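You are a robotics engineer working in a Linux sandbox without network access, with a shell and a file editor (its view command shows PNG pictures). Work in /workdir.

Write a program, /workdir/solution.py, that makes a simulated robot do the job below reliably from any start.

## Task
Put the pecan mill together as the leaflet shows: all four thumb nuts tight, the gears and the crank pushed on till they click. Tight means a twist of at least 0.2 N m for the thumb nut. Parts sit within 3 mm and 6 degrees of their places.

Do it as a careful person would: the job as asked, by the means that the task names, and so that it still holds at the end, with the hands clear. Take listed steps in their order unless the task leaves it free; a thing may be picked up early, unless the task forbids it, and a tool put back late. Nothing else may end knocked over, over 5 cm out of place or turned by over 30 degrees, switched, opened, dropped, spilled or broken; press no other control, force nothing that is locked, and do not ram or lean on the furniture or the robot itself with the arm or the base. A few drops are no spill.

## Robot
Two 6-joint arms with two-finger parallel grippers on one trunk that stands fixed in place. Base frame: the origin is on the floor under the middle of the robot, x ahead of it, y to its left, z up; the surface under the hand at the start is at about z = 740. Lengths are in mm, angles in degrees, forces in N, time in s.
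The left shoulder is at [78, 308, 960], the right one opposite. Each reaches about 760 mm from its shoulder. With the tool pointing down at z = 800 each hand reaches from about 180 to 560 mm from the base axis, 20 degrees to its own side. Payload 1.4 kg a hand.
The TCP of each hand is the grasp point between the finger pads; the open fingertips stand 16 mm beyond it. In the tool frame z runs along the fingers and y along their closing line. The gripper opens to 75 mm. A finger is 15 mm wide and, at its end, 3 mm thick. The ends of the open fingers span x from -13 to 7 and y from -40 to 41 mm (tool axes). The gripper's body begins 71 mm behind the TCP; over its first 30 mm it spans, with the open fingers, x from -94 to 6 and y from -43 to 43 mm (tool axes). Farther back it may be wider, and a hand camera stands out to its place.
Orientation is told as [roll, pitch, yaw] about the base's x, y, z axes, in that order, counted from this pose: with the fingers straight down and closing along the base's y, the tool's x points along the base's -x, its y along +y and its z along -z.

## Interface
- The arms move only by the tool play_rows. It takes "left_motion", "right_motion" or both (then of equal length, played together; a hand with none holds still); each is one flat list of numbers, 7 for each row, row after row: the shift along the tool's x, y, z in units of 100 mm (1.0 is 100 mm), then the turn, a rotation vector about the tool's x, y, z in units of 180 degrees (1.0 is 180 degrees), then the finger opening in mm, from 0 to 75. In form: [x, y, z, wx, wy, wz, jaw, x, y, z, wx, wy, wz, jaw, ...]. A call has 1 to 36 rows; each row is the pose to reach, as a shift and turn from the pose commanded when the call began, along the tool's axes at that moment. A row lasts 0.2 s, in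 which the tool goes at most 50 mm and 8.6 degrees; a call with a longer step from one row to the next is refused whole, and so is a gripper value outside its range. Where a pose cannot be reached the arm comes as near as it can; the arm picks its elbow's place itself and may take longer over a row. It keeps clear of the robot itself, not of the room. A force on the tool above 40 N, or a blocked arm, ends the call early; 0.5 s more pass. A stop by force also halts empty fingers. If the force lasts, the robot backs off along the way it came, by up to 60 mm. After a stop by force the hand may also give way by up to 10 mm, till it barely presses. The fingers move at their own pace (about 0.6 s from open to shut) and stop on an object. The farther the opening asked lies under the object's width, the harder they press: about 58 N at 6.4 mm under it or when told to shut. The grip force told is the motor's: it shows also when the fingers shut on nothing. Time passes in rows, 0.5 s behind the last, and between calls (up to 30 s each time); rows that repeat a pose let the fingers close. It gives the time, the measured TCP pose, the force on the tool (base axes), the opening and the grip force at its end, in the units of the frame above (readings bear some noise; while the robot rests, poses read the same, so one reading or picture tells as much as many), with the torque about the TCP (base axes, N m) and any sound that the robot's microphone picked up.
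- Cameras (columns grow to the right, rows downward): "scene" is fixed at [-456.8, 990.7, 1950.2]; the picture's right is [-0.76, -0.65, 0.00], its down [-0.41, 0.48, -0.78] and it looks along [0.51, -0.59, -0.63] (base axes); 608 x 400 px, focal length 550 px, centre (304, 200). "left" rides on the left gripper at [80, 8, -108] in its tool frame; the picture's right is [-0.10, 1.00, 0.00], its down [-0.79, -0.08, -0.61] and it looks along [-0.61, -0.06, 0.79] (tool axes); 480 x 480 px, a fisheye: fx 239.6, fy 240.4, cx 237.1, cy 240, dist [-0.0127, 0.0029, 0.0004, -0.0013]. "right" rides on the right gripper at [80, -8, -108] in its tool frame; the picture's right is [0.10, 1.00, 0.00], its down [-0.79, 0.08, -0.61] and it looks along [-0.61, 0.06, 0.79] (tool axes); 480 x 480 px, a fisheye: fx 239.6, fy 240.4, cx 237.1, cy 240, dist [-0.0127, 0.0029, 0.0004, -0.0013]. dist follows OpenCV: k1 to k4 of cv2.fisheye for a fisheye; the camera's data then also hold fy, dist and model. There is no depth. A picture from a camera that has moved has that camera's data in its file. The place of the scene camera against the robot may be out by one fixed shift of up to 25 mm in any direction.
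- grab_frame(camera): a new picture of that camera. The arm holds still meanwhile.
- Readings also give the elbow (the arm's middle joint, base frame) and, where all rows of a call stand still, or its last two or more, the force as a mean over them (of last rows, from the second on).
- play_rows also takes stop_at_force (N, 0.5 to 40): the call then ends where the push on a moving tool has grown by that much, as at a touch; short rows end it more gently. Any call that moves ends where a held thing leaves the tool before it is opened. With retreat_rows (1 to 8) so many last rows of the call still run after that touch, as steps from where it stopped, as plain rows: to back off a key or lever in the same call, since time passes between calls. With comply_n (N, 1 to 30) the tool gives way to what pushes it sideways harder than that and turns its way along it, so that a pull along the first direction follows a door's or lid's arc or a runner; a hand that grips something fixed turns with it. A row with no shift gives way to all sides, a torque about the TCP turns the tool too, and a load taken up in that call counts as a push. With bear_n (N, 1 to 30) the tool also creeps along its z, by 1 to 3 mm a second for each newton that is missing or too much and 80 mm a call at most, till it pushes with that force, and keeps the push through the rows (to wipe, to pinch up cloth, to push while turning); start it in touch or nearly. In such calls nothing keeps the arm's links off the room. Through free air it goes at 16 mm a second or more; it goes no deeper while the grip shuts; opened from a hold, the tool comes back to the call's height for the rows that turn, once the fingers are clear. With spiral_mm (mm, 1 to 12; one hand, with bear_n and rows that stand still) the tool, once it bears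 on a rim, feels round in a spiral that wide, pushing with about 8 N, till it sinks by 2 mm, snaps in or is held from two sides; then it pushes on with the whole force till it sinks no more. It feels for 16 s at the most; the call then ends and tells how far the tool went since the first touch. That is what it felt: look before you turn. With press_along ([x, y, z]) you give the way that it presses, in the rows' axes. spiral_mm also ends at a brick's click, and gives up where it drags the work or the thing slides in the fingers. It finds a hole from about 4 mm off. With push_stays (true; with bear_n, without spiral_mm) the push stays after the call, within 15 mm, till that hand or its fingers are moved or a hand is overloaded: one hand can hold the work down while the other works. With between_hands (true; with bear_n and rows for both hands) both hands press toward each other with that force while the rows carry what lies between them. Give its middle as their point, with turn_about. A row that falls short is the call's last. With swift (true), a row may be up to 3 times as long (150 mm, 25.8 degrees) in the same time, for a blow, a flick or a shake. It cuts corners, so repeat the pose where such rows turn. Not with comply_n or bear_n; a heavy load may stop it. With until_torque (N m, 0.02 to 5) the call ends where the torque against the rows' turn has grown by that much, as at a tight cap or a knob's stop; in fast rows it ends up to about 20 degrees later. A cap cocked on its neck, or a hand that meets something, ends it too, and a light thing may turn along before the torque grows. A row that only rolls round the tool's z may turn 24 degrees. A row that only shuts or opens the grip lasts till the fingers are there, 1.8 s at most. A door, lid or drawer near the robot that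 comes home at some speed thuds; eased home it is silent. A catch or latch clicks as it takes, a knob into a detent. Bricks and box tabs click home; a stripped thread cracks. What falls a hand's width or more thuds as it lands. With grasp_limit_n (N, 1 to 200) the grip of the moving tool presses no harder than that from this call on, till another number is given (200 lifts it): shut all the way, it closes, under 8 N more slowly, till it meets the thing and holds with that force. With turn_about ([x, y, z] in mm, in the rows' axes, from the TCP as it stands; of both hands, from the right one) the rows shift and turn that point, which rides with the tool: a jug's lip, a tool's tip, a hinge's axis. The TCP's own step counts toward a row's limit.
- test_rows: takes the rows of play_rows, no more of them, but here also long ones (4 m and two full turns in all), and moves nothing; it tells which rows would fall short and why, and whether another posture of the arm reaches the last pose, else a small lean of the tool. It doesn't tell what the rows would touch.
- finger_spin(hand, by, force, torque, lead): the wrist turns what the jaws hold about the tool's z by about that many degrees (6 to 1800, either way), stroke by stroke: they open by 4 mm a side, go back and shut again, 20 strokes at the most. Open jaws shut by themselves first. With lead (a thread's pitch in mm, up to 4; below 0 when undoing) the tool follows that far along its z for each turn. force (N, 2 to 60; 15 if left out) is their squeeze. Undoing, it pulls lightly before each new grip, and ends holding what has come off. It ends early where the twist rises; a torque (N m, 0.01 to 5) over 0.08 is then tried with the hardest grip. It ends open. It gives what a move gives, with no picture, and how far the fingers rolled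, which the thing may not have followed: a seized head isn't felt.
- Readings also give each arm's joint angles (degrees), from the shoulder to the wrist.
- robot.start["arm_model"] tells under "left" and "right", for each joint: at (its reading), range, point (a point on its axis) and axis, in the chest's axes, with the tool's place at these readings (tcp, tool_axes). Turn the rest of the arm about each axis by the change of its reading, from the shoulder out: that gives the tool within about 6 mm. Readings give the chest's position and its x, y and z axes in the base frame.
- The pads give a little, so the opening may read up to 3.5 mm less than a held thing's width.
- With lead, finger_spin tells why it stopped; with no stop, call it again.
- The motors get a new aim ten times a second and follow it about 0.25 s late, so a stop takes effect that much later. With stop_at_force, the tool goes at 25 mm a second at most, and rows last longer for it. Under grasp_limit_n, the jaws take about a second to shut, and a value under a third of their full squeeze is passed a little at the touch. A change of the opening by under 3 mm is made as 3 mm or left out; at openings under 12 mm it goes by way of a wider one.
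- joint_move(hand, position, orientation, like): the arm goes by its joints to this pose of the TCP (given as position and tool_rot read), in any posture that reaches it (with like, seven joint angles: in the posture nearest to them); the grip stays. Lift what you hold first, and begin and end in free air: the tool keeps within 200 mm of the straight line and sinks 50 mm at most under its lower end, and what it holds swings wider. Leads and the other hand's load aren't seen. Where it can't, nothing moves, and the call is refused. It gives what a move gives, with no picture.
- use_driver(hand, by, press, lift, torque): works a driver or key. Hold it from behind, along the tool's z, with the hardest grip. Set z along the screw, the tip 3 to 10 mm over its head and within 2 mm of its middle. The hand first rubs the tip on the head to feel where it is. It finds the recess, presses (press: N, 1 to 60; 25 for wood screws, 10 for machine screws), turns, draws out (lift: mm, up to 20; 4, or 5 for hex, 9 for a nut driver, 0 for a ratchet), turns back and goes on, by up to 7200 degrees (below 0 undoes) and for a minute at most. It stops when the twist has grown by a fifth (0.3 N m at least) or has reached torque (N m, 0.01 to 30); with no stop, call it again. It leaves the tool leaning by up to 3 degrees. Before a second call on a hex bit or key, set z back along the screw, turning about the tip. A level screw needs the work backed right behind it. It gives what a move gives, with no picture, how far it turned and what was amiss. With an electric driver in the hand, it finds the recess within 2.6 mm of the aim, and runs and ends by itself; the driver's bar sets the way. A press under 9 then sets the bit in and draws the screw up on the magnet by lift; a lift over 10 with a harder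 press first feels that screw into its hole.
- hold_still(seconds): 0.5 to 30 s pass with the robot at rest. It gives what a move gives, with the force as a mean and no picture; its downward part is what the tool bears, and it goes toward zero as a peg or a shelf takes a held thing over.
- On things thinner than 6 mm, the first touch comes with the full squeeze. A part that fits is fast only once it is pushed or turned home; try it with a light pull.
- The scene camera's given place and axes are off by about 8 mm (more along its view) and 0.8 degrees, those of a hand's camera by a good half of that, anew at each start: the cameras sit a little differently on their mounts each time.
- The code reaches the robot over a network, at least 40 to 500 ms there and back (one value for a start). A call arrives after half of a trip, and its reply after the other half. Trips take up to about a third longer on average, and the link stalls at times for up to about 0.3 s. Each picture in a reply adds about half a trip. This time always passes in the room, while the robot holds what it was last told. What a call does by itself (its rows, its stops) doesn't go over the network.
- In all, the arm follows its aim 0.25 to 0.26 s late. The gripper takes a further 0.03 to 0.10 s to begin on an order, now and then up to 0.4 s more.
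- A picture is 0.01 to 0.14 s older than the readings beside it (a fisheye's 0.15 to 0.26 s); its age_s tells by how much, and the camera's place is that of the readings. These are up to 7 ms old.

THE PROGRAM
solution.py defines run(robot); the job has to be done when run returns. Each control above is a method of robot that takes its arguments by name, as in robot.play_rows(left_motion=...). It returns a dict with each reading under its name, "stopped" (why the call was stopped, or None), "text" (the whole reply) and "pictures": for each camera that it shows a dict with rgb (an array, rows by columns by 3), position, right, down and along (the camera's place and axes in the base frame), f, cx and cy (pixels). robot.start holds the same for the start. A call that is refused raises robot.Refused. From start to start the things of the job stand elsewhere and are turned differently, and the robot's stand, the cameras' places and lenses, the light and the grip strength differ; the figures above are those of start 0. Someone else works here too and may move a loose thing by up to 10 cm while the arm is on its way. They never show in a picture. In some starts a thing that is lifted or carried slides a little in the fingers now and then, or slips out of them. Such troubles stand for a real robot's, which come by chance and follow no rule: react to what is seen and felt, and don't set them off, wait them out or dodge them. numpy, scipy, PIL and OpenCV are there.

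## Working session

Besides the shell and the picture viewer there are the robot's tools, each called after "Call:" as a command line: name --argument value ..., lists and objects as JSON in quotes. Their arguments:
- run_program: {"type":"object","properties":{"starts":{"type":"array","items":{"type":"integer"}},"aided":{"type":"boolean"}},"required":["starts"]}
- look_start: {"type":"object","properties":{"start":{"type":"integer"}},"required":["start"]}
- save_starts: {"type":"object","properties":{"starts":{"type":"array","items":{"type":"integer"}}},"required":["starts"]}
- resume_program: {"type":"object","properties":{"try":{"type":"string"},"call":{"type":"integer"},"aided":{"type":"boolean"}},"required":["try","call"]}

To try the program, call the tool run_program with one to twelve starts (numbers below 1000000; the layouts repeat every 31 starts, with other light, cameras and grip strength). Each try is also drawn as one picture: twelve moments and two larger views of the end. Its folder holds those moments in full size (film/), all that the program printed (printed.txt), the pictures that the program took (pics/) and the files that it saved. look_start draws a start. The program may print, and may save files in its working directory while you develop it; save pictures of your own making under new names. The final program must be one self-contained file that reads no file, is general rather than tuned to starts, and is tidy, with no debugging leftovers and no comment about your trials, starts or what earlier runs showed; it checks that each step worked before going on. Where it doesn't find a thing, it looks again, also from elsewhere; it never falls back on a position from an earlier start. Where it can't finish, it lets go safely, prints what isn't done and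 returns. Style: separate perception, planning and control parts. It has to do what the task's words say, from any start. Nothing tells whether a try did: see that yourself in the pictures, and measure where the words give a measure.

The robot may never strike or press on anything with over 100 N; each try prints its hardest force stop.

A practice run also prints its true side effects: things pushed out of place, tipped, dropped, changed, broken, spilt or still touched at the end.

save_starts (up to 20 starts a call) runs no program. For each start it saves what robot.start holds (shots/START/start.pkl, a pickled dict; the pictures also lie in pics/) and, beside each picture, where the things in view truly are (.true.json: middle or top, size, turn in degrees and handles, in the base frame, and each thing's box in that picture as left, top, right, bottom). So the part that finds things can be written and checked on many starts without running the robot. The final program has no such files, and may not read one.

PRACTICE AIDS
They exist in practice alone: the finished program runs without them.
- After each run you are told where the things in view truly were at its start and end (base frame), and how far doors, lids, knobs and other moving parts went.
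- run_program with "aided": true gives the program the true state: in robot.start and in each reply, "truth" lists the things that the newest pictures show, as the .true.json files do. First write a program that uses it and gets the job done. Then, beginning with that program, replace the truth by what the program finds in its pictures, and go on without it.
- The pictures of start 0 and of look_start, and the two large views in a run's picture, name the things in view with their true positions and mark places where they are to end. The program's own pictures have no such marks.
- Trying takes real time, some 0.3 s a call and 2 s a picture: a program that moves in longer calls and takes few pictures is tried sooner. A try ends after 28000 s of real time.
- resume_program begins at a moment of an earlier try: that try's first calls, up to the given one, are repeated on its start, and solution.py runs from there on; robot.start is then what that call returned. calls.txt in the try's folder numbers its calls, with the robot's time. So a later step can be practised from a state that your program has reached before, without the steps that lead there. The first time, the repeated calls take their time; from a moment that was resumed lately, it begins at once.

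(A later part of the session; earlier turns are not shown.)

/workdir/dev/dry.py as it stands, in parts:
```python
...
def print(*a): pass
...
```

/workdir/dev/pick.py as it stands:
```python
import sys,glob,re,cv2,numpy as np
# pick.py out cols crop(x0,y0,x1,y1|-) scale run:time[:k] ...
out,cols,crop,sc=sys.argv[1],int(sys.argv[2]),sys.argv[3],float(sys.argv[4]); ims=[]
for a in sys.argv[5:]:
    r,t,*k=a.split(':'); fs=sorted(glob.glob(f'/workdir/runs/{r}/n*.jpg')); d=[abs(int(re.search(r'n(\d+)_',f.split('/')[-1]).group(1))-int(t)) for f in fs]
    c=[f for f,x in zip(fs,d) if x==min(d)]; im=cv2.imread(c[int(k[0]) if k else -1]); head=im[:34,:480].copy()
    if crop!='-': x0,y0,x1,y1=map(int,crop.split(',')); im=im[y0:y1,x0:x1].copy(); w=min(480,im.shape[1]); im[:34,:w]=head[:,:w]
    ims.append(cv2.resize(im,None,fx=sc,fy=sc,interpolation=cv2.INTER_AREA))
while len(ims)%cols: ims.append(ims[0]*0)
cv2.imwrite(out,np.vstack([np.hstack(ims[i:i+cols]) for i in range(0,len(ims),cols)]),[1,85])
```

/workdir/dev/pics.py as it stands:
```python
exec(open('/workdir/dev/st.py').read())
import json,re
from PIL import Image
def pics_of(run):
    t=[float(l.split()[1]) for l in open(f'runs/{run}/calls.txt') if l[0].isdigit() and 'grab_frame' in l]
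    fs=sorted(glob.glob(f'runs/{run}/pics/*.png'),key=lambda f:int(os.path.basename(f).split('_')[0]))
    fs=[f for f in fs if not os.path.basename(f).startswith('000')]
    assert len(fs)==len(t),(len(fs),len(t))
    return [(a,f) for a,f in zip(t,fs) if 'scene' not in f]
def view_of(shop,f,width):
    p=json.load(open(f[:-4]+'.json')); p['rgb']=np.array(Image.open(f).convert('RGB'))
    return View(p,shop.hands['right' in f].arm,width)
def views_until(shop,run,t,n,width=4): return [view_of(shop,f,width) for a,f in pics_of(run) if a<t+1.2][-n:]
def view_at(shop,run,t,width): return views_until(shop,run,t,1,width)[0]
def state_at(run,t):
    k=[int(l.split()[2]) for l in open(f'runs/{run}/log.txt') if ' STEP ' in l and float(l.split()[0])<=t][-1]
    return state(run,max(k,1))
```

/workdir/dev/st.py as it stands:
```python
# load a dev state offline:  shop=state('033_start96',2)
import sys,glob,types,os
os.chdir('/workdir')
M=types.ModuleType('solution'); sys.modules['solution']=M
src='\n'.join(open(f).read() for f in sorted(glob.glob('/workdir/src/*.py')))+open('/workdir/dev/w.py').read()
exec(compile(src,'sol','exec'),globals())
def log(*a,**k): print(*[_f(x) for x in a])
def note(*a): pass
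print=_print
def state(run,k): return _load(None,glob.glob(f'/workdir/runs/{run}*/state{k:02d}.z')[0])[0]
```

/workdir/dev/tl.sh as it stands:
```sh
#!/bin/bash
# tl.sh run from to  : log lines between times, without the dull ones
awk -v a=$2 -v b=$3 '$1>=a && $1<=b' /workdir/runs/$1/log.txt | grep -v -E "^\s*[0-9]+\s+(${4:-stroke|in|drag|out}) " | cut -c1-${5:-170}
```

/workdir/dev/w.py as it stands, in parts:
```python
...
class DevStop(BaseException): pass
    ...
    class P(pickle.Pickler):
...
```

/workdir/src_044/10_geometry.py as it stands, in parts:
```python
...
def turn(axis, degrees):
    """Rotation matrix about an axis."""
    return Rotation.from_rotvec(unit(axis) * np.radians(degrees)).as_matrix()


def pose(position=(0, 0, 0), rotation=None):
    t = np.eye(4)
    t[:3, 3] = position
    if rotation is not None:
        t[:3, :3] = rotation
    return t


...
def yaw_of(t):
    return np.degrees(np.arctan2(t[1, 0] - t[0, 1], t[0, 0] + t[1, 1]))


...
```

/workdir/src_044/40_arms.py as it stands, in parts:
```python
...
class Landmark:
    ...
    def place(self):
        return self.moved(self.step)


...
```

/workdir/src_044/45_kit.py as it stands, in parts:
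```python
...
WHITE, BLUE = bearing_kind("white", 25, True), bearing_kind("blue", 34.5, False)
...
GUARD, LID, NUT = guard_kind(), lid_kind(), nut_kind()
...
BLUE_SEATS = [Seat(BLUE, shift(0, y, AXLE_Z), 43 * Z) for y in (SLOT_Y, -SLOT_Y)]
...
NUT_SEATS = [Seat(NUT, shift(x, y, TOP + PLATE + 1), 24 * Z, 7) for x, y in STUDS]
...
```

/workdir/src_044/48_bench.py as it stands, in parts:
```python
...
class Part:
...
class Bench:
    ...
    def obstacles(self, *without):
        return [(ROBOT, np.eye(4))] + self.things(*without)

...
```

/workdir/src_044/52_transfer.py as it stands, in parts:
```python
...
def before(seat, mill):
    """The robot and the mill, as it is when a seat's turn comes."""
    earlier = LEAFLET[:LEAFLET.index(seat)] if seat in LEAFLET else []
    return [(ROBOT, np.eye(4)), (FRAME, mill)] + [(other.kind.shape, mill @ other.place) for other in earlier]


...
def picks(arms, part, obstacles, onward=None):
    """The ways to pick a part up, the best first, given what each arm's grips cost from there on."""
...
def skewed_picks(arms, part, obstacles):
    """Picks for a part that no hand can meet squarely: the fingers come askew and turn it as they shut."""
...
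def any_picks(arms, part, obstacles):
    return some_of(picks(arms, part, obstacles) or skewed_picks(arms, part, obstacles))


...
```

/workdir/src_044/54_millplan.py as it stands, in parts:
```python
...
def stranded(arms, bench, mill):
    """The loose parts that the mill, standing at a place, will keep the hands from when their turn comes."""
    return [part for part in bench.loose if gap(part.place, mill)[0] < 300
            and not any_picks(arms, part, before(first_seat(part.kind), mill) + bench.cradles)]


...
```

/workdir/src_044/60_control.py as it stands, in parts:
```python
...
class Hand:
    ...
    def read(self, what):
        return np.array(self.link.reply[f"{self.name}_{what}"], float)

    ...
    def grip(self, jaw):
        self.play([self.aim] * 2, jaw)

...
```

```bash
cd /workdir; dev/tl.sh 044_start158 1720 2560 "stroke|in|drag|out|route|anchor|mill|probe|inspect" 150; dev/tl.sh 044_start158 130 330 "stroke|in|drag|out|route|anchor|mill|probe|inspect" 150; dev/tl.sh 044_start155 2130 2340 "stroke|in|drag|out|route|anchor|mill|probe" 150 | tail -12;  cat src/54_millplan.py; sed -n '/^def stand_mill/,/^class Insertion/p' src/66_fitting.py
```

```text
 1724   see blue bearing 1.51 [0.0 -2.2 4.2 -0.2 -0.5 -0.0]
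 1727   see blue bearing 1.52 [-2.5 -2.1 -2.5 -0.2 0.3 -0.1]
 1740   raked [-22.3 -40.0 -1.0]
 1773 search 0 3 [[blue bearing [624.0 -89.0 743.0] 1.6]] doubtful []
 1773 rake blue bearing [624.0 -89.0 745.0] -1 5.0 [-0.0 -45.0 0.0] z [0.4 0.6 -0.7]
 1808   see blue bearing 1.44 [0.9 -1.5 2.5 -0.2 -0.4 0.0]
 1810   see blue bearing 1.43 [-1.8 -1.3 -2.4 -0.1 0.4 -0.0]
 1829   raked [1.6 -48.4 -1.3]
 1862 search 0 3 [[blue bearing [625.0 -124.0 744.0] 1.37]] doubtful []
 1862 rake blue bearing [625.0 -125.0 745.0] -1 4.9 [-0.0 -45.0 0.0] z [0.4 0.6 -0.7]
 1897   see blue bearing 1.17 [0.7 -1.4 1.6 -0.2 -0.3 0.1]
 1900   see blue bearing 1.18 [-1.8 -1.3 -2.4 -0.1 -0.2 0.1]
 1912   raked [-0.9 -47.0 -1.2]
 1944 search 0 3 [[blue bearing [627.0 -160.0 745.0] 1.0]] doubtful []
 1944 rake blue bearing [627.0 -159.0 745.0] -1 5.0 [-22.5 -39.0 0.0] z [0.4 0.6 -0.7]
 1978   see blue bearing 1.42 [0.4 -1.8 0.9 -0.1 0.2 -0.1]
 1981   see blue bearing 1.34 [-1.2 -1.5 -1.0 -0.1 -0.0 0.1]
 1997   raked [-19.4 -39.4 1.5]
 2028 search 0 3 [[blue bearing [610.0 -183.0 744.0] 1.47]] doubtful []
 2028 rake blue bearing [610.0 -183.0 745.0] -1 4.7 [-0.0 -75.0 0.0] z [0.4 0.6 -0.7]
 2062   see blue bearing 0.99 [3.7 -1.8 1.8 -0.1 -0.1 0.1]
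 2064   see blue bearing 1.17 [-1.7 -1.4 -0.8 -0.0 0.6 -0.1]
 2086   raked [-4.2 -77.3 -7.9]
 2110 search 0 3 [[blue bearing [616.0 -210.0 744.0] 1.25]] doubtful []
 2110 rake blue bearing [616.0 -210.0 745.0] -1 4.3 [-22.5 -39.0 0.0] z [0.5 0.8 -0.4]
 2145   see blue bearing 0.08 [4.9 -0.1 2.0 -0.0 3.2 0.1]
 2145 TROUBLE the blue bearing is not where it was @put_in>fetch>make_way>rake_in>close_in
 2162 search 0 3 [] doubtful [614.0 -213.0 745.0]
 2198 search 1 12 [[blue bearing [615.0 -209.0 744.0] 1.44]] doubtful []
 2198 rake blue bearing [615.0 -209.0 745.0] -1 4.5 [-22.5 -39.0 0.0] z [0.4 0.6 -0.7]
 2235   see blue bearing 1.25 [2.7 -1.9 1.4 -0.2 -0.8 0.3]
 2238   see blue bearing 1.24 [-1.3 -1.4 -0.2 -0.2 0.3 -0.1]
 2256   raked [-17.8 -37.8 1.4]
 2287 search 0 3 [[blue bearing [609.0 -229.0 743.0] 1.26]] doubtful []
 2287 rake blue bearing [609.0 -229.0 745.0] -1 4.5 [-65.0 -37.5 0.0] z [0.5 0.5 -0.7]
 2304   see blue bearing 0.79 [0.3 -1.5 2.8 -0.2 0.2 -0.0]
 2306   see blue bearing 0.29 [-1.5 -1.5 -2.0 -0.1 2.4 -0.0]
 2306 TROUBLE the blue bearing is not where it was @put_in>fetch>make_way>rake_in>close_in
 2321 search 0 3 [] doubtful []
 2358 search 1 9 [[blue bearing [608.0 -230.0 744.0] 1.45]] doubtful []
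 2358 rake blue bearing [608.0 -230.0 745.0] -1 4.5 [-65.0 -37.5 0.0] z [0.5 0.5 -0.7]
 2375   see blue bearing 0.73 [0.0 -1.2 2.1 -0.2 0.4 -0.0]
 2375 TROUBLE the blue bearing is not where it was @put_in>fetch>make_way>rake_in>close_in
 2402 search 0 3 [[blue bearing [608.0 -230.0 744.0] 1.12]] doubtful []
 2402 rake blue bearing [608.0 -230.0 745.0] -1 4.5 [-65.0 -37.5 0.0] z [0.5 0.5 -0.7]
 2419   see blue bearing 0.75 [1.1 -1.2 2.0 -0.2 0.1 -0.0]
 2419 TROUBLE the blue bearing is not where it was @put_in>fetch>make_way>rake_in>close_in
 2443 search 0 3 [[blue bearing [608.0 -229.0 745.0] 1.24]] doubtful []
 2443 rake blue bearing [608.0 -229.0 745.0] -1 4.5 [-65.0 -37.5 0.0] z [0.5 0.5 -0.7]
 2460   see blue bearing 0.75 [0.9 -1.2 2.3 -0.2 0.1 0.0]
 2460 TROUBLE the blue bearing is not where it was @put_in>fetch>make_way>rake_in>close_in
 2474 search 0 3 [] doubtful []
 2511 search 1 9 [[blue bearing [609.0 -229.0 743.0] 1.38]] doubtful []
 2511 rake blue bearing [609.0 -229.0 745.0] -1 4.5 [-65.0 -37.5 0.0] z [0.5 0.5 -0.7]
 2528   see blue bearing 0.76 [0.8 -1.3 2.8 -0.3 -0.0 0.1]
 2528 TROUBLE the blue bearing is not where it was @put_in>fetch>make_way>rake_in>close_in
 2549 search 0 3 [[blue bearing [607.0 -228.0 745.0] 0.85]] doubtful []
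 2549 rake blue bearing [607.0 -228.0 745.0] -1 4.5 [-65.0 -37.5 0.0] z [0.5 0.5 -0.7]
  158 stock [463.3 30.4] -89 lacking [] [[-2.0 0.1 -1.4 1.7 -1.3 -2.6 0.1 1.1 0.6 0.4 -1.1 0.1 -0.1 -0.0] [1.7 -0.6 -0.9 -2.7 0.7 1.8 0.3 0.9 1.7 -0.6
  158 STEP 1 standing the frame within reach calls 53 cpu 19
  158 shove [465.0 25.0] -60 5 [crank blue bearing thumb nut]
  158 take crank [296.0 -66.0 751.0] -1 cost 3.1 jaw 18 z [0.1 0.1 -1.0]
  192   see crank 1.35 [0.4 -4.1 -0.0 1.0 -0.2 0.2]
  195   see crank 1.22 [0.1 -0.4 0.7 0.1 0.0 0.1]
  199   shut [0.8 0.5 -0.1 0.1 0.3 0.0] w 4.4
  201   held 0.68  [-0.7 -0.1 2.5 1.1 -1.8 0.7] w 4.4
  201 lay crank [360.0 -220.0 751.0]
  212   held 0.81  [-0.8 -0.3 2.5 0.1 -2.2 1.0] w 4.4
  217   down [2.0 1.4 0.2 -0.1 0.1 -0.1]
  223 take blue bearing [607.0 -16.0 740.0] -1 cost 6.2 jaw 45.599999999999994 z [0.4 0.7 -0.6]
  232   see blue bearing 1.2 [-0.7 0.7 -1.8 -0.0 0.2 -0.1]
  235   see blue bearing 1.22 [-0.3 0.7 -2.3 0.1 0.0 0.0]
  239   shut [-0.1 0.5 -1.7 0.0 0.1 0.1] w 9.0
  241   held 0.84  [-1.3 0.1 -6.8 0.2 0.3 0.4] w 9.0
  241 lay blue bearing [364.0 -132.0 740.0]
  244   STOP right at [12.8 57.5 65.7 1.2 62.2 22.5] rows [15.3 59.0 66.7 5.8 60.7 20.7] [3.0 -10.4 118.9 27.4 75.7 -43.7] [stopped in row 6 (right ha
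  245 TROUBLE the right arm stopped: stopped in row 6 (right hand): the held thing left the tool; the commanded pose is now the measured one @stand_mi
  258 search 0 3 [] doubtful [676.0 -13.0 744.0]
  293 search 1 10 [[blue bearing [675.0 -11.0 743.0] 1.46]] doubtful []
  293 shove [465.0 25.0] -60 5 [thumb nut]
  293 take thumb nut [351.0 69.0 740.0] -1 cost 1.6 jaw 40 z [0.0 0.5 -0.9]
  324   see thumb nut 1.24 [-0.4 3.9 0.4 0.1 0.1 0.0]
  326   see thumb nut 1.17 [-0.3 0.4 0.3 0.1 0.2 0.0]
 2326   hard 0 6.0 0.39 w 25.9 [TRUE [[-74.1 -42.0 163.0] -163 0 [895.0 912.0]]]
 2327   hard 2 6.1 -0.14 w 24.5 [TRUE [[-74.1 -42.0 163.0] -168 0 [895.0 912.0]]]
 2328   hard 4 6.1 0.38 w 23.8 [TRUE [[-74.1 -42.0 163.0] -172 0 [895.0 912.0]]]
 2329   hard 6 6.2 0.36 w 24.1 [TRUE [[-74.1 -42.0 163.0] 176 0 [895.0 912.0]]]
 2336 STEP 17 putting the thumb nut in calls 893 cpu 93
 2336 rake thumb nut [661.0 19.0 740.0] 1 4.6 [-22.5 -39.0 0.0] z [0.5 -0.8 -0.4]
# ---------------------------------------------------------------- planning: where the mill should stand

Shove = namedtuple("Shove", "way in_the_way kept_free")
BASE = Shape([box((-100, 100), (-76, 64), (0, FLOOR))])
LANE = Shape([box((-45, 45), (-190, -76), (0, FLOOR))])  # where the catch box is brought in
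HARD_SEATS = [*WHITE_SEATS, *ROLLER_SEATS, *PRESS_SEATS, BOX_PUSH, BOX_START, *BLUE_SEATS, *NUT_SEATS]


def first_seat(kind):
    return BOX_START if kind is BOX else next(seat for seat in LEAFLET if seat.kind is kind)


def within_reach(arms, mill, limit, done):
    """True if the hands get at all seats but those that are done, with some room to spare before the chest."""
    def obstacles(seat):
        return [(ROBOT, shift(x=10))] + before(seat, mill)[1:]

    done = [*done, BOX_START, BOX_PUSH] if BOX_SEAT in done else done
    return (all(seat_costs(arms, seat, mill, obstacles(seat))[:, seat.kind.handy | (seat.kind is CRANK)].min()
                - grip_costs(seat.kind)[seat.serving].min() < limit for seat in HARD_SEATS if seat not in done)
            and all(plan_sweep(arms, seat, mill, obstacles(seat)).arm for seat in NUT_SEATS if PRESS_SEATS[0] not in done))


def stranded(arms, bench, mill):
    """The loose parts that the mill, standing at a place, will keep the hands from when their turn comes."""
    return [part for part in bench.loose if gap(part.place, mill)[0] < 300
            and not any_picks(arms, part, before(first_seat(part.kind), mill) + bench.cradles)]


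def plan_aside(arms, bench, holds, mill, kept_free, least=1.0):
    """Where to lay a part that must not stay where it is, with the mill to stand at a place."""
    part = holds[0].part
    seat = first_seat(part.kind)
    onward = np.minimum(seat_costs(arms, seat, mill, before(seat, mill)), np.where(part.kind.handy, 6, np.inf))
    room = bench.room([part], kept_free)
    for clutter in (bench.clutter, []):
        obstacles = bench.obstacles(part) + before(seat, mill)[1:] + clutter
        put = plan_rest(arms, holds, onward, room, (part.place[:2, 3] + (380, 0)) / 2, obstacles, least)
        if put.hold:
            return put
    return NO_PUT


def stretch(mills):
    """By how much the mill stands too far from the shoulders, or its front too near the chest or averted, at a rough count."""
    def spans(*places):
        return np.array([[(mills @ place)[:, :2, 3] - arm_base(side)[:2] for place in places] for side in SIGNS])

    far = np.linalg.norm(spans(*[seat.place for seat in WHITE_SEATS + ROLLER_SEATS]), axis=-1).min(axis=0).max(axis=0)
    studs, front = spans(*[seat.place for seat in NUT_SEATS]), spans(shift(y=-300))[:, 0]
    behind = np.sum(unit(studs) * mills[:, :2, 0], axis=-1) * np.sign(STUDS)[:, :1]
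    nuts = (np.linalg.norm(studs, axis=-1) - np.interp(behind, (-0.5, 0, 0.5), (600, 545, 475))).min(axis=0).max(axis=0)
    facing = np.sum(unit(front) * mills[:, :2, 1], axis=-1).max(axis=0)
    return np.max([far - 525, nuts, 4 * (138 - front[0, :, 0]), -900 * (facing + 0.5), 4 * (350 - mills[:, 0, 3])], axis=0)


def flat_ways(start, goal):
    """Ways over the bench between two places: shifting and turning at once, or one after the other."""
    step, angle = goal[:3, 3] - start[:3, 3], wrap(yaw_of(goal) - yaw_of(start))
    shares = np.linspace(0, 1, int(np.linalg.norm(step) / 20 + abs(angle) / 10) + 2)
    late, early = np.clip(2 * shares - 1, 0, 1), np.clip(2 * shares, 0, 1)
    for shifts, turns in ((shares, shares), (early, late), (late, early)):
        way = np.tile(start, (len(shares), 1, 1))
        way[:, :3, 3] += shifts[:, None] * step
        way[:, :3, :3] = Rotation.from_rotvec(np.radians(angle * turns)[:, None] * Z).as_matrix() @ start[:3, :3]
        yield way


def flat_distance(shape, places, points):
    """For each place of an oblong shape, the distance of points on the bench from it."""
    local = (points - places[:, None, :2, 3]) @ places[:, :2, :2]
    return np.maximum(shape.corners[:, :2].min(0) - local, local - shape.corners[:, :2].max(0)).max(axis=-1)


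def shoves(bench, goals, covered):
    """For each goal of the mill that nothing fixed bars, the cheapest way there with the parts that lie in it."""
    barred = np.any([footprint(cradle) for cradle in bench.cradles] + [covered], axis=0)
    brink = distance_transform_edt(~bench.top) > 24 / CELL
    rims = [cells & ~cv2.erode(np.uint8(cells), np.ones((3, 3))).astype(bool) for cells in (barred, brink)]
    groups = [CELLS[rim][::2] for rim in rims] + [apply(part.place, part.kind.balls[::8, :3])[:, :2] for part in bench.loose]
    points, owner = np.vstack(groups), np.repeat(np.arange(len(groups)), [len(group) for group in groups])
    near = np.linalg.norm(points - bench.mill[:2, 3], axis=1) < 480
    points, owner = points[near], owner[near]
    needed = np.minimum(12, flat_distance(BASE, bench.mill[None], points)[0] - 2)
    in_lane = ~np.isin(owner, [1] + [2 + k for k, part in enumerate(bench.loose) if part.kind is BOX])
    for index, goal in enumerate(goals):
        lane = set(owner[in_lane & (flat_distance(LANE, goal[None], points)[0] < np.where(owner, 6, -6))])
        options = []
        for way in flat_ways(bench.mill, goal) if 0 not in lane else ():
            hit = lane | set(owner[flat_distance(BASE, way, points).min(axis=0) < needed])
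            if not hit & ({0, 1} | {2 + k for k, part in enumerate(bench.loose) if part in bench.fixed}):
                options.append((index, way, [bench.loose[k - 2] for k in hit]))
        if options:
            yield min(options, key=lambda option: len(option[2]))


def shove_along(way, in_the_way):
    swept = [footprint((BASE, a), (BASE, b)) for a, b in zip(way, way[1:])] + [footprint((LANE, way[-1]))]
    return Shove(way, in_the_way, np.any(swept, axis=0))


def plan_shove(arms, bench, goal, drags):
    """A way for the mill to where the hands reach all its seats; it may also stay. After some drags to a goal, near it will do."""
    if goal is not None:
        far, wide = gap(bench.mill, goal)
        limit = 2.4 + 1.1 * drags if far > 6 or wide > 3 else 8
        there = far < 14 + 2 * drags and wide < 6 and within_reach(arms, bench.mill, limit, bench.seated)
        for covered in (bench.covered, bench.covered & False):
            for _, way, in_the_way in shoves(bench, np.array([bench.mill, goal][not there:]), covered):
                return shove_along(way, in_the_way)
    goals = np.array([bench.mill] + [flat_pose(x, y, yaw, TABLE) for x in range(360, 500, 15) for y in range(-250, 270, 25)
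                                     for yaw in range(-225, 50, 15)])
    far, wide = gap(bench.mill, goals)
    costs = (far + wide > 0) + far / 150 + wide / 60 + np.maximum(stretch(goals) + 20, 0) / 20
    costs += sum(5 * (np.add(*gap(place, goals) * np.array([[1], [2]])) < 60) for place in bench.shunned)
    order = np.argsort(np.where(stretch(goals) < 20, costs, np.inf))[:1300]
    for covered, limit in ((bench.covered, 2.4), (bench.covered, 5), (bench.covered & False, 5)):
        options = sorted(shoves(bench, goals[order], covered), key=lambda option: costs[order[option[0]]] + 0.8 * len(option[2]))
        for _, way, in_the_way in options[:20]:
            if within_reach(arms, way[-1], limit, bench.seated) and (
                    limit > 3 or not any(part.kind in ROLLERS for part in stranded(arms, bench, way[-1]))):
                return shove_along(way, in_the_way)
    return None


def plan_drag(arms, bench, way, clutter):
    """The arm and the grip that take the mill the farthest along a way, and how many of its places that covers."""
    best, obstacles = (np.inf, None, None, 0), [(ROBOT, np.eye(4))] + bench.things(*bench.seated)[1:] + clutter
    tools = np.array([grip.tool for grip in MILL.grips])
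    tipping = max(abs(unit((inv(a) @ b)[:3, 3])[1]) for a, b in zip(way, way[1:])) * (tools[:, 2, 3] - 112) / 8
    for arm in arms:
        costs = strain(arm, backed(way[0] @ tools, (0, 20, 50)), 30, bench.obstacles() + clutter) + grip_costs(MILL)
        for count in range(2, len(way) + 1):
            step = np.concatenate([(way[count - 2] @ tools)[:, None], backed(way[count - 1] @ tools, (0, 45))], axis=1)
            costs = np.maximum(costs, strain(arm, step, 30, obstacles, 4.0) + grip_costs(MILL))
            rating = (costs + tipping).min() - 10 * count / len(way)
            if rating < best[0]:
                best = rating, arm, MILL.grips[(costs + tipping).argmin()], count
    return best[1:]
def stand_mill(shop):
    """Stands the frame where the hands reach all its seats, and clears the room round it."""
    bench, goal, drags = shop.bench, None, 0
    for _ in range(12):
        if holder(shop):
            set_aside(shop, holder(shop), bench.mill, footprint((LANE, bench.mill)))
        drags *= goal is not None
        shove = plan_shove(shop.arms, bench, goal, drags)
        if not shove:
            raise Trouble("there is no place for the mill within reach")
        goal = shove.way[-1]
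        log("shove", goal[:2, 3].round(), round(yaw_of(goal)), len(shove.way), [p.kind.name for p in shove.in_the_way])  #D
        for part in dict.fromkeys(shove.in_the_way + stranded(shop.arms, bench, goal)):
            if not move_aside(shop, part, goal, shove.kept_free) and part in shove.in_the_way:
                bench.fixed.append(part)
        if any(part in bench.fixed for part in shove.in_the_way):
            goal = None
        elif sum(gap(bench.mill, goal)) < 0.1:
            return
        elif (drags := drags + 1) > 5 or not drag(shop, shove.way):
            bench.shunned.append(goal)
            goal = None
    raise Trouble("the mill does not come to its place")


HOPS = (0, 3, -3, 6, 0, -6)  # mm toward the camera, which tells a held part's distance the least


class Insertion:
```

```bash
cd /workdir; ls -d runs/*start62 runs/*start93 runs/*start124 runs/*start0 2>/dev/null; for r in runs/*start93 runs/*start124 runs/044_start155; do echo $r; grep -E "(take|rake) thumb|shove" $r/log.txt | cut -c1-120 | head -9; done; cat > /tmp/a.py <<'E'
exec(open('/workdir/dev/pics.py').read())
shop=state('044_start155',1); b=shop.bench
print([(p.kind.name,p.place[:2,3].round()) for p in b.loose])
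for k in (1,2,17):
  shop=state('044_start155',k); b=shop.bench
  p=max((p for p in b.loose if p.kind is NUT),key=lambda p:p.place[0,3])
  print(k,b.mill[:2,3],p.place[:3,3],len(any_picks(shop.arms,p,b.obstacles(p))),len(any_picks(shop.arms,p,[])),len(any_picks(shop.arms,p,before(NUT_SEATS[0],b.mill))),[q.kind.name for q in stranded(shop.arms,b,b.mill)])
  for sk in (24,36,48):
    NUT.skew_limit=sk; P=any_picks(shop.arms,p,b.obstacles(p)); print(sk,len(P),[(round(x.cost,1),x.jaw,(x.place@x.grip.tool)[:3,2]) for x in P[:2]])
  NUT.skew_limit=12
E
python3 /tmp/a.py; dev/tl.sh 044_start155 2336 2370 "xx" 150; python3 dev/pick.py v/a.jpg 2 - 0.8 044_start155:2352 044_start155:2355
```

```text
runs/026_start62
runs/029_start93
runs/030_start93
runs/040_start124
runs/029_start93
runs/030_start93
runs/040_start124
  145 shove [480.0 -50.0] -105 6 [thumb nut]
  145 take thumb nut [343.0 -32.0 740.0] -1 cost 1.6 jaw 40 z [0.1 0.5 -0.9]
  241 shove [481.0 -45.0] -105 2 []
 1102 take thumb nut [352.0 -96.0 740.0] 1 cost 3.1 jaw 40 z [0.5 -0.5 -0.6]
 1120 take thumb nut [351.0 -110.0 741.0] 1 cost 2.8 jaw 40 z [0.5 -0.3 -0.8]
 1490 take thumb nut [454.0 -257.0 740.0] -1 cost 2.2 jaw 40 z [0.4 0.5 -0.8]
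 1756 take thumb nut [383.0 -492.0 740.0] -1 cost 3.1 jaw 40 z [0.3 -0.2 -0.9]
 2046 take thumb nut [660.0 22.0 740.0] 1 cost 4.0 jaw 47.2 z [0.7 -0.4 -0.6]
runs/044_start155
  209 shove [465.0 -25.0] -120 7 []
  266 shove [469.0 -28.0] -122 2 []
 1259 take thumb nut [343.0 -33.0 740.0] 1 cost 3.6 jaw 40 z [0.5 0.4 -0.8]
 1729 take thumb nut [454.0 -259.0 740.0] -1 cost 2.1 jaw 40 z [0.4 -0.5 -0.8]
 2021 take thumb nut [382.0 -493.0 740.0] -1 cost 4.1 jaw 40 z [-0.0 -0.8 -0.6]
 2336 rake thumb nut [661.0 19.0 740.0] 1 4.6 [-22.5 -39.0 0.0] z [0.5 -0.8 -0.4]
 2407 rake thumb nut [662.0 20.0 757.0] 1 3.3 [-39.0 22.5 0.0] z [0.5 -0.8 -0.4]
 2484 rake thumb nut [665.0 15.0 757.0] 1 5.7 [-22.5 -39.0 0.0] z [0.5 -0.8 -0.4]
[('blue bearing', array([704.,  98.])), ('blue bearing', array([652., 318.])), ('brass gear', array([ 452., -380.])), ('black gear', array([ 305., -133.])), ('hopper', array([ 570., -269.])), ('hopper lid', array([ 531., -489.])), ('black roller', array([563., 221.])), ('silver roller', array([565., 154.])), ('crank', array([ 307., -340.])), ('finger guard', array([ 295., -463.])), ('thumb nut', array([343., -33.])), ('thumb nut', array([ 454., -259.])), ('thumb nut', array([ 382., -493.])), ('thumb nut', array([661.,  19.])), ('white bearing', array([439., 436.])), ('white bearing', array([262., 263.])), ('catch box', array([338., 106.]))]
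1 [511.6  -1. ] [660.5  19.  740. ] 0 4 0 ['thumb nut']
24 0 []
36 0 []
48 0 []
2 [468.6 -27.6] [660.5  19.  740. ] 0 4 2 ['thumb nut']
24 0 []
36 0 []
48 0 []
17 [471.4 -33.8] [660.5  19.  740. ] 0 4 2 ['thumb nut']
24 0 []
36 0 []
48 0 []
 2336 STEP 17 putting the thumb nut in calls 893 cpu 93
 2336 rake thumb nut [661.0 19.0 740.0] 1 4.6 [-22.5 -39.0 0.0] z [0.5 -0.8 -0.4]
 2350   see thumb nut 1.14 [-0.8 6.2 -1.0 0.0 0.0 0.1]
 2352   see thumb nut 1.14 [-2.3 -2.4 -0.8 0.0 0.0 -0.0]
 2366   raked [-24.5 -39.8 -6.0]grep: runs/029_start93/log.txt: No such file or directory
grep: runs/030_start93/log.txt: No such file or directory
```

View /workdir/v/a.jpg

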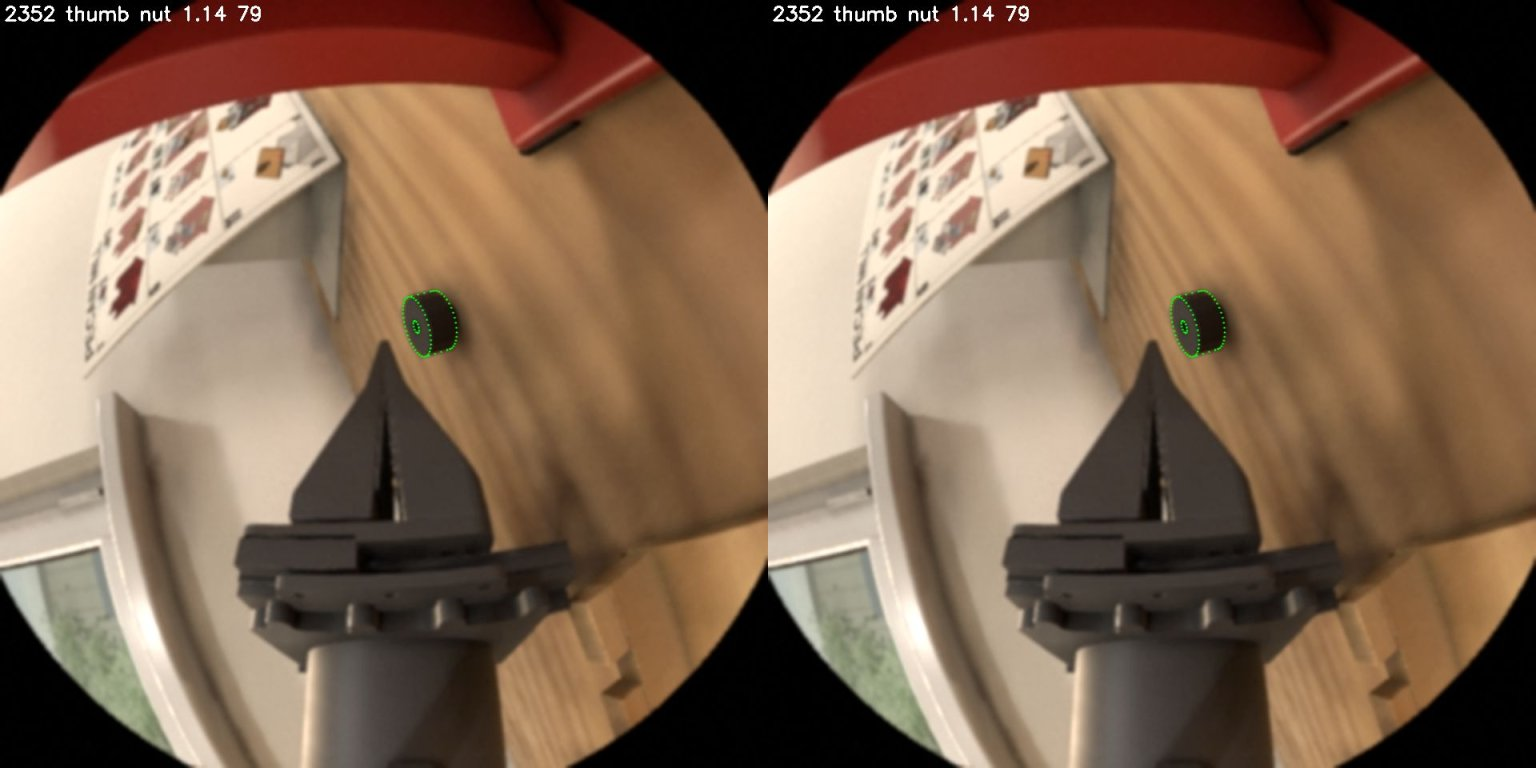

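```bash
cd /workdir; cat > /tmp/a.py <<'E'
exec(open('/workdir/dev/pics.py').read())
import time
shop=state('044_start158',9); b=shop.bench
print([(p.kind.name,p.place[:2,3].round()) for p in b.loose], b.mill[:2,3], yaw_of(b.mill))
p=[p for p in b.loose if p.kind is BLUE][0]; print(p.place)
for yaw in (0,-32):
  print('yaw',yaw)
  for x in (680,640,600,560,520):
    row=''
    for y in range(100,-420,-40):
      q=Part(BLUE,pose((x,y,p.place[2,3]),turn(Z,yaw)@p.place[:3,:3]))
      row+=' P' if picks(shop.arms,q,before(BLUE_SEATS[1],b.mill)) else ' s' if skewed_picks(shop.arms,q,before(BLUE_SEATS[1],b.mill)) else ' .'
    print(x,row)
E
time python3 /tmp/a.py; dev/tl.sh 044_start156 130 1500 "stroke|in|drag|out|route|anchor|mill|probe|see|held|mouth|aside" 170 | grep -v STEP; cat runs/044_start156/printed.txt | tail -12
```

```text
[('brass gear', array([ 352., -337.])), ('black gear', array([ 291., -214.])), ('hopper', array([ 492., -205.])), ('hopper lid', array([ 491., -426.])), ('finger guard', array([ 362., -431.])), ('thumb nut', array([ 391., -174.])), ('thumb nut', array([265., -10.])), ('thumb nut', array([ 586., -119.])), ('crank', array([ 360., -220.])), ('blue bearing', array([675., -11.])), ('thumb nut', array([ 259., -188.]))] [461.4  21.6] -58.00623889424206
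[[  1.    0.   -0.3 675.2]
 [ -0.3   0.   -1.  -11.5]
 [ -0.    1.    0.  745. ]
 [  0.    0.    0.    1. ]]
yaw 0
680  . . . . . . . . . . . . .
640  . . . . . . . . . . . . .
600  . . . . . . s P P P P P P
560  . . . . . . P P P P P P P
520  . . . . . s P P P P P P P
yaw -32
680  . . . . . . . . . . . . .
640  . . . . . . . . . . . . .
600  . . . . . . . s P P P P P
560  . . . . . . s P P P P P P
520  . . . . . . P P P P P P P
  165   shut [0.6 0.9 0.1 -0.1 -0.1 -0.1] w 3.1
  167 lay catch box [472.0 -264.0 740.0]
  182   down [1.9 0.4 -0.1 0.2 -0.2 0.2]
  188 take white bearing [447.0 -4.0 740.0] 1 cost 1.1 jaw 24 z [0.5 -0.2 -0.9]
  205   shut [1.4 0.6 -0.3 -0.1 0.3 -0.1] w 9.4
  207 lay white bearing [376.0 -36.0 740.0]
  216   down [-0.5 0.6 2.1 0.1 -0.1 0.1]
  222 take black roller [706.0 277.0 772.0] 1 cost 1.9 jaw 50 z [0.8 0.1 -0.6]
  238   shut [0.2 -0.1 -0.9 0.2 0.0 -0.0] w 35.3
  240 lay black roller [676.0 432.0 758.0]
  250   down [1.9 2.4 -3.9 -0.4 1.0 0.1]
  355 shove [450.0 250.0] 0 8 [thumb nut]
  355 take thumb nut [386.0 86.0 740.0] 1 cost 1.7 jaw 40 z [0.4 0.2 -0.9]
  378   touch 4.0 2.8 [-2.7 -2.4] [0.8 0.3 -0.5]
  385   shut [1.7 0.9 2.3 -0.1 0.2 0.2] w 24.4
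  388   STOP left at [38.7 31.1 110.6 26.6 114.6 65.4] rows [37.8 34.4 111.7 21.2 117.2 66.9] [37.8 29.6 109.8 27.9 117.2 66.9] [stopped in row 8 (left hand): the held th
  389 TROUBLE the left arm stopped: stopped in row 8 (left hand): the held thing left the tool; the commanded pose is now the measured one @stand_mill>move_aside>take>gli
  389 put back thumb nut
  391   STOP left at [44.6 20.5 108.2 29.9 109.5 44.2] rows [40.1 28.3 109.7 27.6 113.2 60.4] [40.8 32.8 106.8 18.0 108.2 38.7] [stopped in row 6 (left hand): the held th
  392 TROUBLE the left arm stopped: stopped in row 6 (left hand): the held thing left the tool; the commanded pose is now the measured one @recover>put_back>go>travel>fol
  432   inspect 4 [[[384.1 88.4 740.0] [-0.0 -0.0 10.0] 1.12] [[386.0 87.8 740.0] [0.0 -0.0 10.0] 1.03]] [[[384.0 92.0 748.0] 8.0 0] [[338.0 -361.0 748.0] 106.0 0]]
  432 search 0 3 [[thumb nut [384.0 88.0 740.0] 1.12]] doubtful []
  432 shove [450.0 200.0] 45 6 []
  454 TROUBLE the mill stands a little elsewhere @stand_mill>drag>grasp_mill
  456 shove [450.0 200.0] 45 6 []
  505 shove [453.0 197.0] 44 2 []
  505 take catch box [472.0 -264.0 740.0] -1 cost 0.7 jaw 17.2 z [0.0 0.5 -0.9]
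  529   shut [0.6 -0.5 -0.3 0.3 0.0 0.2] w 3.4
  531 lay catch box [472.0 -264.0 740.0]
  543   down [-1.0 -0.2 0.9 -0.1 0.1 -0.0]
  548 take catch box [472.0 -264.0 740.0] -1 cost 2.9 jaw 17.2 z [0.4 0.7 -0.6]
  564   shut [1.1 0.1 -0.3 0.1 0.2 0.2] w 3.1
  566 insert catch box right z [0.5 0.5 -0.6]
  624   confirm catch box 1.19 [0.5 -5.0 -1.1 0.8 1.3 -1.1] [TRUE [[0.2 -71.9 30.0] -1 0 [748.0 792.0]]]
  624 push right [0.3 0.8 -0.5] 1.9
  634   confirm catch box 1.27 [0.5 -46.0 0.3 0.5 1.2 -1.1] [TRUE [[0.2 -71.9 30.0] -1 0 [748.0 792.0]]]
  644   pushed -20.2
  644   confirm catch box 0.35 [0.3 -40.4 0.5 4.4 -0.3 0.0] [TRUE [[0.4 -23.1 30.0] -1 0 [748.0 792.0]]]
  651   confirm catch box 0.78 [-2.4 -34.6 2.2 -3.9 1.7 3.5] [TRUE [[0.4 -23.1 30.0] -1 0 [748.0 792.0]]]
  654   confirm catch box 1.27 [-3.0 -35.8 5.0 -3.2 0.5 -0.1] [TRUE [[0.4 -23.1 30.0] -1 0 [748.0 792.0]]]
  658   confirm catch box 0.65 [-3.2 -29.8 5.1 -6.7 1.9 0.3] [TRUE [[0.4 -23.1 30.0] -1 0 [748.0 792.0]]]
  662   confirm catch box 0.67 [-1.9 -28.6 4.1 -7.8 1.4 0.2] [TRUE [[0.4 -23.1 30.0] -1 0 [748.0 792.0]]]
  662 TROUBLE the catch box does not slide home @slide_box_home
  664 push right [0.3 0.8 -0.5] 1.9
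  672   confirm catch box 0.18 [-0.3 -43.6 -0.8 -0.5 0.8 -0.5] [TRUE [[0.4 -23.1 30.0] -1 0 [748.0 792.0]]]
  682   pushed -20.6
  682   confirm catch box 0.5 [2.5 -53.3 10.9 2.1 -2.5 -1.5] [TRUE [[1.1 -22.4 30.0] 0 0 [748.0 792.0]]]
  690   confirm catch box 1.19 [-2.9 -35.8 5.5 -2.4 0.5 -0.7] [TRUE [[1.1 -22.4 30.0] 0 0 [748.0 792.0]]]
  693   confirm catch box 0.7 [-3.4 -29.7 5.3 -6.6 1.1 -0.6] [TRUE [[1.1 -22.4 30.0] 0 0 [748.0 792.0]]]
  696   confirm catch box 1.23 [-2.5 -34.3 3.5 -2.5 -0.2 -1.5] [TRUE [[1.1 -22.4 30.0] 0 0 [748.0 792.0]]]
  696 TROUBLE the catch box does not slide home @slide_box_home
  699 shove [465.0 250.0] 30 6 []
  757 shove [461.0 253.0] 30 2 []
  767 push right [0.3 0.9 -0.4] 1.7
  776   confirm catch box 1.54 [-6.6 -42.0 3.6 -0.6 -0.7 -4.2] [TRUE [[1.4 -21.2 30.0] 0 0 [748.0 792.0]]]
  787   pushed -0.9
  787 take white bearing [376.0 -36.0 740.0] 1 cost 2.0 jaw 24 z [0.1 -0.3 -0.9]
  809   shut [-0.1 -0.2 -0.6 -0.1 0.1 -0.1] w 9.4
  811 insert white bearing left z [0.3 0.2 -0.9]
  866   confirm white bearing 1.19 [0.2 0.0 1.4 -1.4 1.1 -1.0] [TRUE [[0.2 44.9 102.0] -180 0 [830.0 855.0]]]
  866 take white bearing [394.0 407.0 740.0] 1 cost 6.0 jaw 31.2 z [-0.2 0.1 -1.0]
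  875 TROUBLE the white bearing is not where it was @put_in>fetch>take>close_in
  899   inspect 0 [[[381.6 421.8 740.6] [-0.0 0.0 10.0] 1.19]] [[[378.0 423.0 752.0] -128.0 0] [[436.0 295.0 842.0] -149.0 0]]
  899 search 0 3 [[white bearing [382.0 422.0 741.0] 1.19]] doubtful []
  899 take white bearing [382.0 422.0 741.0] 1 cost 2.0 jaw 24 z [0.2 0.3 -0.9]
  919   shut [1.3 0.7 -0.7 0.0 0.2 0.3] w 9.2
  921 insert white bearing left z [0.3 0.2 -0.9]
  976   confirm white bearing 1.46 [-0.4 0.5 -0.5 1.0 0.6 0.1] [TRUE [[-0.7 -42.1 102.0] -180 0 [830.0 855.0]]]
  976 take black roller [676.0 432.0 758.0] 1 cost 4.0 jaw 75.0 z [0.4 0.6 -0.7]
  992   shut [0.5 1.0 -1.4 -0.3 0.3 0.1] w 65.7
  995 hand over black roller to grip 36
 1024   shut [-0.2 -0.3 1.0 -0.0 -0.0 0.3] w 35.3
 1039 hand over black roller to grip 65
 1053   shut [0.8 0.2 -0.8 -0.3 -0.0 -0.1] w 66.1
 1068 insert black roller left z [0.1 0.0 -1.0]
 1119   confirm black roller 1.28 [-1.8 1.0 -1.4 1.5 -0.0 -0.7] [TRUE [[-20.4 -6.9 114.0] -2 90 [832.0 877.0]]]
 1119 take silver roller [713.0 209.0 769.0] 1 cost 3.3 jaw 50 z [0.8 0.2 -0.6]
 1132 TROUBLE the silver roller is not where it was @put_in>fetch>take>close_in
 1152 search 0 3 [[silver roller [717.0 208.0 768.0] 1.31]] doubtful []
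 1152 take silver roller [717.0 208.0 768.0] 1 cost 7.4 jaw 50 z [0.8 0.2 -0.6]
 1166   shut [-0.6 -0.1 -1.1 0.1 0.0 0.1] w 35.3
 1168 hand over silver roller to grip 65
 1198   shut [0.4 -1.1 0.2 0.2 0.0 -0.0] w 65.7
 1209 hand over silver roller to grip 65
 1228   shut [1.8 -0.6 -0.9 0.0 0.3 -0.1] w 65.5
 1242 insert silver roller left z [0.4 0.2 -0.9]
 1292   confirm silver roller 1.63 [-0.2 -0.5 0.3 1.1 -0.0 -0.4] [TRUE [[19.2 -16.7 114.0] -1 90 [834.0 875.0]]]
 1292 take blue bearing [597.0 366.0 740.0] 1 cost 2.5 jaw 24 z [0.3 -0.0 -0.9]
 1304   shut [0.4 0.6 -1.1 0.1 0.0 0.1] w 9.0
 1307 insert blue bearing left z [0.3 0.2 -0.9]
 1354   confirm blue bearing 1.31 [0.0 -0.5 -0.5 -0.1 -1.1 0.5] [TRUE [[0.2 44.9 132.0] 0 0 [855.0 889.0]]]
 1354 take blue bearing [481.0 366.0 745.0] 1 cost 9.2 jaw 62.9 z [-0.0 -0.0 -1.0]
 1363 TROUBLE the blue bearing is not where it was @put_in>fetch>take>close_in
 1387   inspect 0 [[[460.2 434.3 745.6] [-5.0 8.7 0.0] 1.3]] [[[446.0 452.0 745.0] 31.0 90] [[436.0 295.0 872.0] 31.0 0]]
 1387 search 0 3 [[blue bearing [460.0 434.0 746.0] 1.3]] doubtful []
 1387 take blue bearing [460.0 434.0 746.0] 1 cost 5.4 jaw 48.5 z [0.3 0.2 -0.9]
 1412   missed [-2.1 -0.3 -14.7 0.4 0.3 -0.0]
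 1416 TROUBLE the fingers have missed the blue bearing @put_in>fetch>take>seize
 1418 take blue bearing [461.0 434.0 745.0] 1 cost 4.8 jaw 48.5 z [0.0 0.0 -1.0]
 1438   missed [-0.2 0.2 -13.1 0.1 -0.1 -0.0]
 1441 TROUBLE the fingers have missed the blue bearing @put_in>fetch>take>seize
 1444 take blue bearing [460.0 433.0 745.0] 1 cost 5.2 jaw 48.5 z [-0.0 -0.0 -1.0]
 1460   shut [0.3 -1.1 -1.1 0.1 -0.1 -0.1] w 33.6
 1463 hand over blue bearing to grip 10
 1488   shut [0.1 -1.2 0.6 0.2 -0.1 -0.1] w 9.2
 1500 hand over blue bearing to grip 10
The mill is put together.
real	2m2.235s
user	2m4.544s
sys	0m0.156s
```

```bash
cd /workdir; sed -n '/^def box_shows_home/,/^def press_home/p' src/66_fitting.py; sed -n '1,/^def stand_mill/p' src/66_fitting.py; python3 - <<'E'
import cv2,glob,numpy as np
fs=sorted(glob.glob('/workdir/runs/044_start156/film/*.png')); print(fs[:6])
cv2.imwrite('/workdir/v/a.jpg',np.vstack([np.hstack([cv2.imread(f) for f in fs[i:i+3]]) for i in (0,3)]))
E
```

```text
def box_shows_home(shop, views):
    offsets = [look_at_seat(shop, view, BOX_START, BOX_SEAT.place)[1] for view in views]
    return abs(np.median([offset[1] for offset in offsets if offset is not None] or [np.inf])) < 2


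def slide_box_home(shop):
    """Pushes the catch box all the way in with both fingertips, steering it to the middle."""
    bench = shop.bench
    if BOX_START not in bench.seated:
        put_in(shop, BOX_START)
    costs = seat_costs(shop.arms, BOX_PUSH, bench.mill, bench.obstacles(BOX_START))
    if costs.min() == np.inf:
        raise OutOfReach("no hand reaches the catch box's front")
    side, k = np.unravel_index(costs.argmin(), costs.shape)
    hand, push = shop.call(shop.arms[side]), BOX_PUSH.kind.grips[k]
    log("push", hand.name, (bench.mill @ push.tool)[:3, 2], round(costs.min(), 1))  #D
    shop.go(hand, bench.mill @ shift(*BOX_PUSH.hover) @ BOX_SEAT.place @ push.tool, push.width + SEAT_SLACK)
    mill, offset = look_at_seat(shop, hand.look(), BOX_START, BOX_SEAT.place)
    if offset is None:
        offset = pose_step(inv(BOX_SEAT.place) @ bench.seated[BOX_START])
    way = [mill @ shift(share * offset[0], y) @ BOX_SEAT.place @ push.tool for share, y in ((1, offset[1]), (0, -6), (0, 2))]
    hand.glide(*way, pace=3)
    hand.lean(way[-1], 4.5 * mill[:3, 1])
    left = -(inv(mill) @ hand.tool @ inv(push.tool) - BOX_SEAT.place)[1, 3]
    if left > -7:
        bench.seated[BOX_START] = shift(y=-max(left, 0)) @ BOX_SEAT.place
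    hand.withdraw(35)
    log("  pushed", round(left, 1))  #D
    if not (-7 < left < 2.5 or box_shows_home(shop, [hand.look()])
            or box_shows_home(shop, shop.gaze_near((mill @ BOX_SEAT.place)[:3, 3] - 45 * mill[:3, 1], 4, CLOSE))):
        raise Awkward("the catch box does not slide home")
    bench.seated[BOX_SEAT] = bench.seated.pop(BOX_START)


def press_against(shop, insertion, brace):
    """Pushes a part on, harder and harder, while the other hand holds the mill at a pose in its axes, if one is given."""
    hand, helper, out = insertion.hand, shop.other(insertion.hand), insertion.out
    try:
        if brace is not None:
            grasp_mill(shop, helper, brace, BRACE_JAW)
        steady = helper.tool
        for again in range(2):
            if again:
                insertion.probe(0, insertion.short)
            home = shift(*-3 * out) @ hand.tool
            for force in range(8, 18 if brace is None else 36, 4):
                if brace is not None and force % 8 == 0:
                    helper.lean(steady, bracing(-(force + 2) * out))
                hand.lean(home, -force * out)
                log("  press", force, brace is not None, (hand.tool - home)[:3, 3], hand.read("force"), (helper.tool - steady)[:3, 3], shop.link.heard)  #D
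                if shop.link.clicked:
                    return
            hand.relax()
            helper.relax()
    finally:
        hand.relax()
        if helper.jaw in (0, BRACE_JAW) and brace is not None:
            helper.release(BRACE_JAW)


def press_home(shop, insertion):
# ---------------------------------------------------------------- control: work on the mill

DRAG_FORCE, DRAG_RADIUS = 9.0, 0.075  # the frame's friction on the bench (N), and how far from its middle that acts (m)
DRAG_GIVE = 6.0  # mm by which the arm and the grip give way in a drag


def grasp_mill(shop, hand, tool, jaw):
    """Shuts a hand on the mill at a pose in its axes. Gives the mill's place as that hand sees it."""
    shop.go(hand, shop.bench.mill @ tool @ shift(z=-50), jaw)
    planned = shop.bench.mill
    mill = shop.look_at_mill(hand, hand.look())
    if gap(planned, mill)[0] > 15:
        raise Trouble("the mill stands a little elsewhere")
    hand.glide(mill @ tool, pace=3)
    hand.grip(0)
    if hand.width < EMPTY:
        raise Trouble("the fingers have missed the mill")
    return mill


def drag(shop, way):
    """Slides the frame along a way, or along as much of it as one grip allows. False if no grip allows any."""
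    bench = shop.bench
    arm, grip, count = plan_drag(shop.arms, bench, way, bench.clutter)
    if not arm:
        arm, grip, count = plan_drag(shop.arms, bench, way, [])
    if not arm:
        return False
    log("drag", arm.side, grip.width, count, len(way), "to", way[count - 1][:2, 3].round(), round(yaw_of(way[count - 1])))  #D
    hand = shop.call(arm)
    held = inv(upright(grasp_mill(shop, hand, grip.tool, grip.width + 18))) @ hand.tool
    places = [blend(a, b, share) for a, b in zip(way, way[1:count]) for share in (0.5, 1)]
    far, wide = gap(*places[-2:])
    beyond, extra = blend(*places[-2:], 1 + DRAG_GIVE / (far + 1.3 * wide + 0.5)), np.zeros(3)
    places += [beyond] * 5
    try:
        for here, there in zip([way[0]] + places, places):
            if here is not there:
                step, angle = (there - here)[:3, 3] / 1000, np.radians(wrap(yaw_of(there) - yaw_of(here)))
                rate = np.hypot(np.linalg.norm(step), DRAG_RADIUS * angle) + 1e-6
                force = DRAG_FORCE * step / rate
                torque = DRAG_FORCE * DRAG_RADIUS ** 2 * angle / rate + np.cross(-there[:3, :3] @ held[:3, 3] / 1000, force)[2]
            pull = force + np.r_[extra[:2], 6.0]
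            hand.lean(there @ held, pull, (torque + extra[2]) * Z + np.cross(-0.025 * Z, pull))
            rise = (hand.tool - there @ held)[2, 3]
            miss = np.r_[(there @ held - hand.tool)[:2, 3], wrap(yaw_of(there) - yaw_of(hand.tool @ inv(held)))]
            extra = np.clip(0.95 * extra + miss * (0.15, 0.15, 0.06) * (2 if there is beyond else 1), (-12, -12, -1.2), (12, 12, 1.2))
            log("  drag", miss, round(rise, 1), extra, hand.read("force"), hand.width, true_mill_now(shop))  #D
            if np.linalg.norm(miss[:2]) > 60:
                raise Trouble("the mill does not follow the hand")
            if rise > 10:  # it begins to tip
                hand.lean(shift(z=-rise) @ shift(*-0.1 * rise * force) @ hand.tool, np.zeros(3))
                break
            if there is beyond and np.linalg.norm(miss * (1, 1, 1.3)) < 3.5:
                break
    finally:
        bench.mill = upright(hand.tool @ inv(held))
        hand.release(grip.width + 18)
    bench.mill = upright(shop.look_at_mill(hand, hand.look(), 8, 3))
    return True


def stand_mill(shop):
['/workdir/runs/044_start156/film/00_0s.png', '/workdir/runs/044_start156/film/01_499s.png', '/workdir/runs/044_start156/film/02_866s.png', '/workdir/runs/044_start156/film/03_1339s.png', '/workdir/runs/044_start156/film/04_1667s.png', '/workdir/runs/044_start156/film/05_2001s.png']
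```

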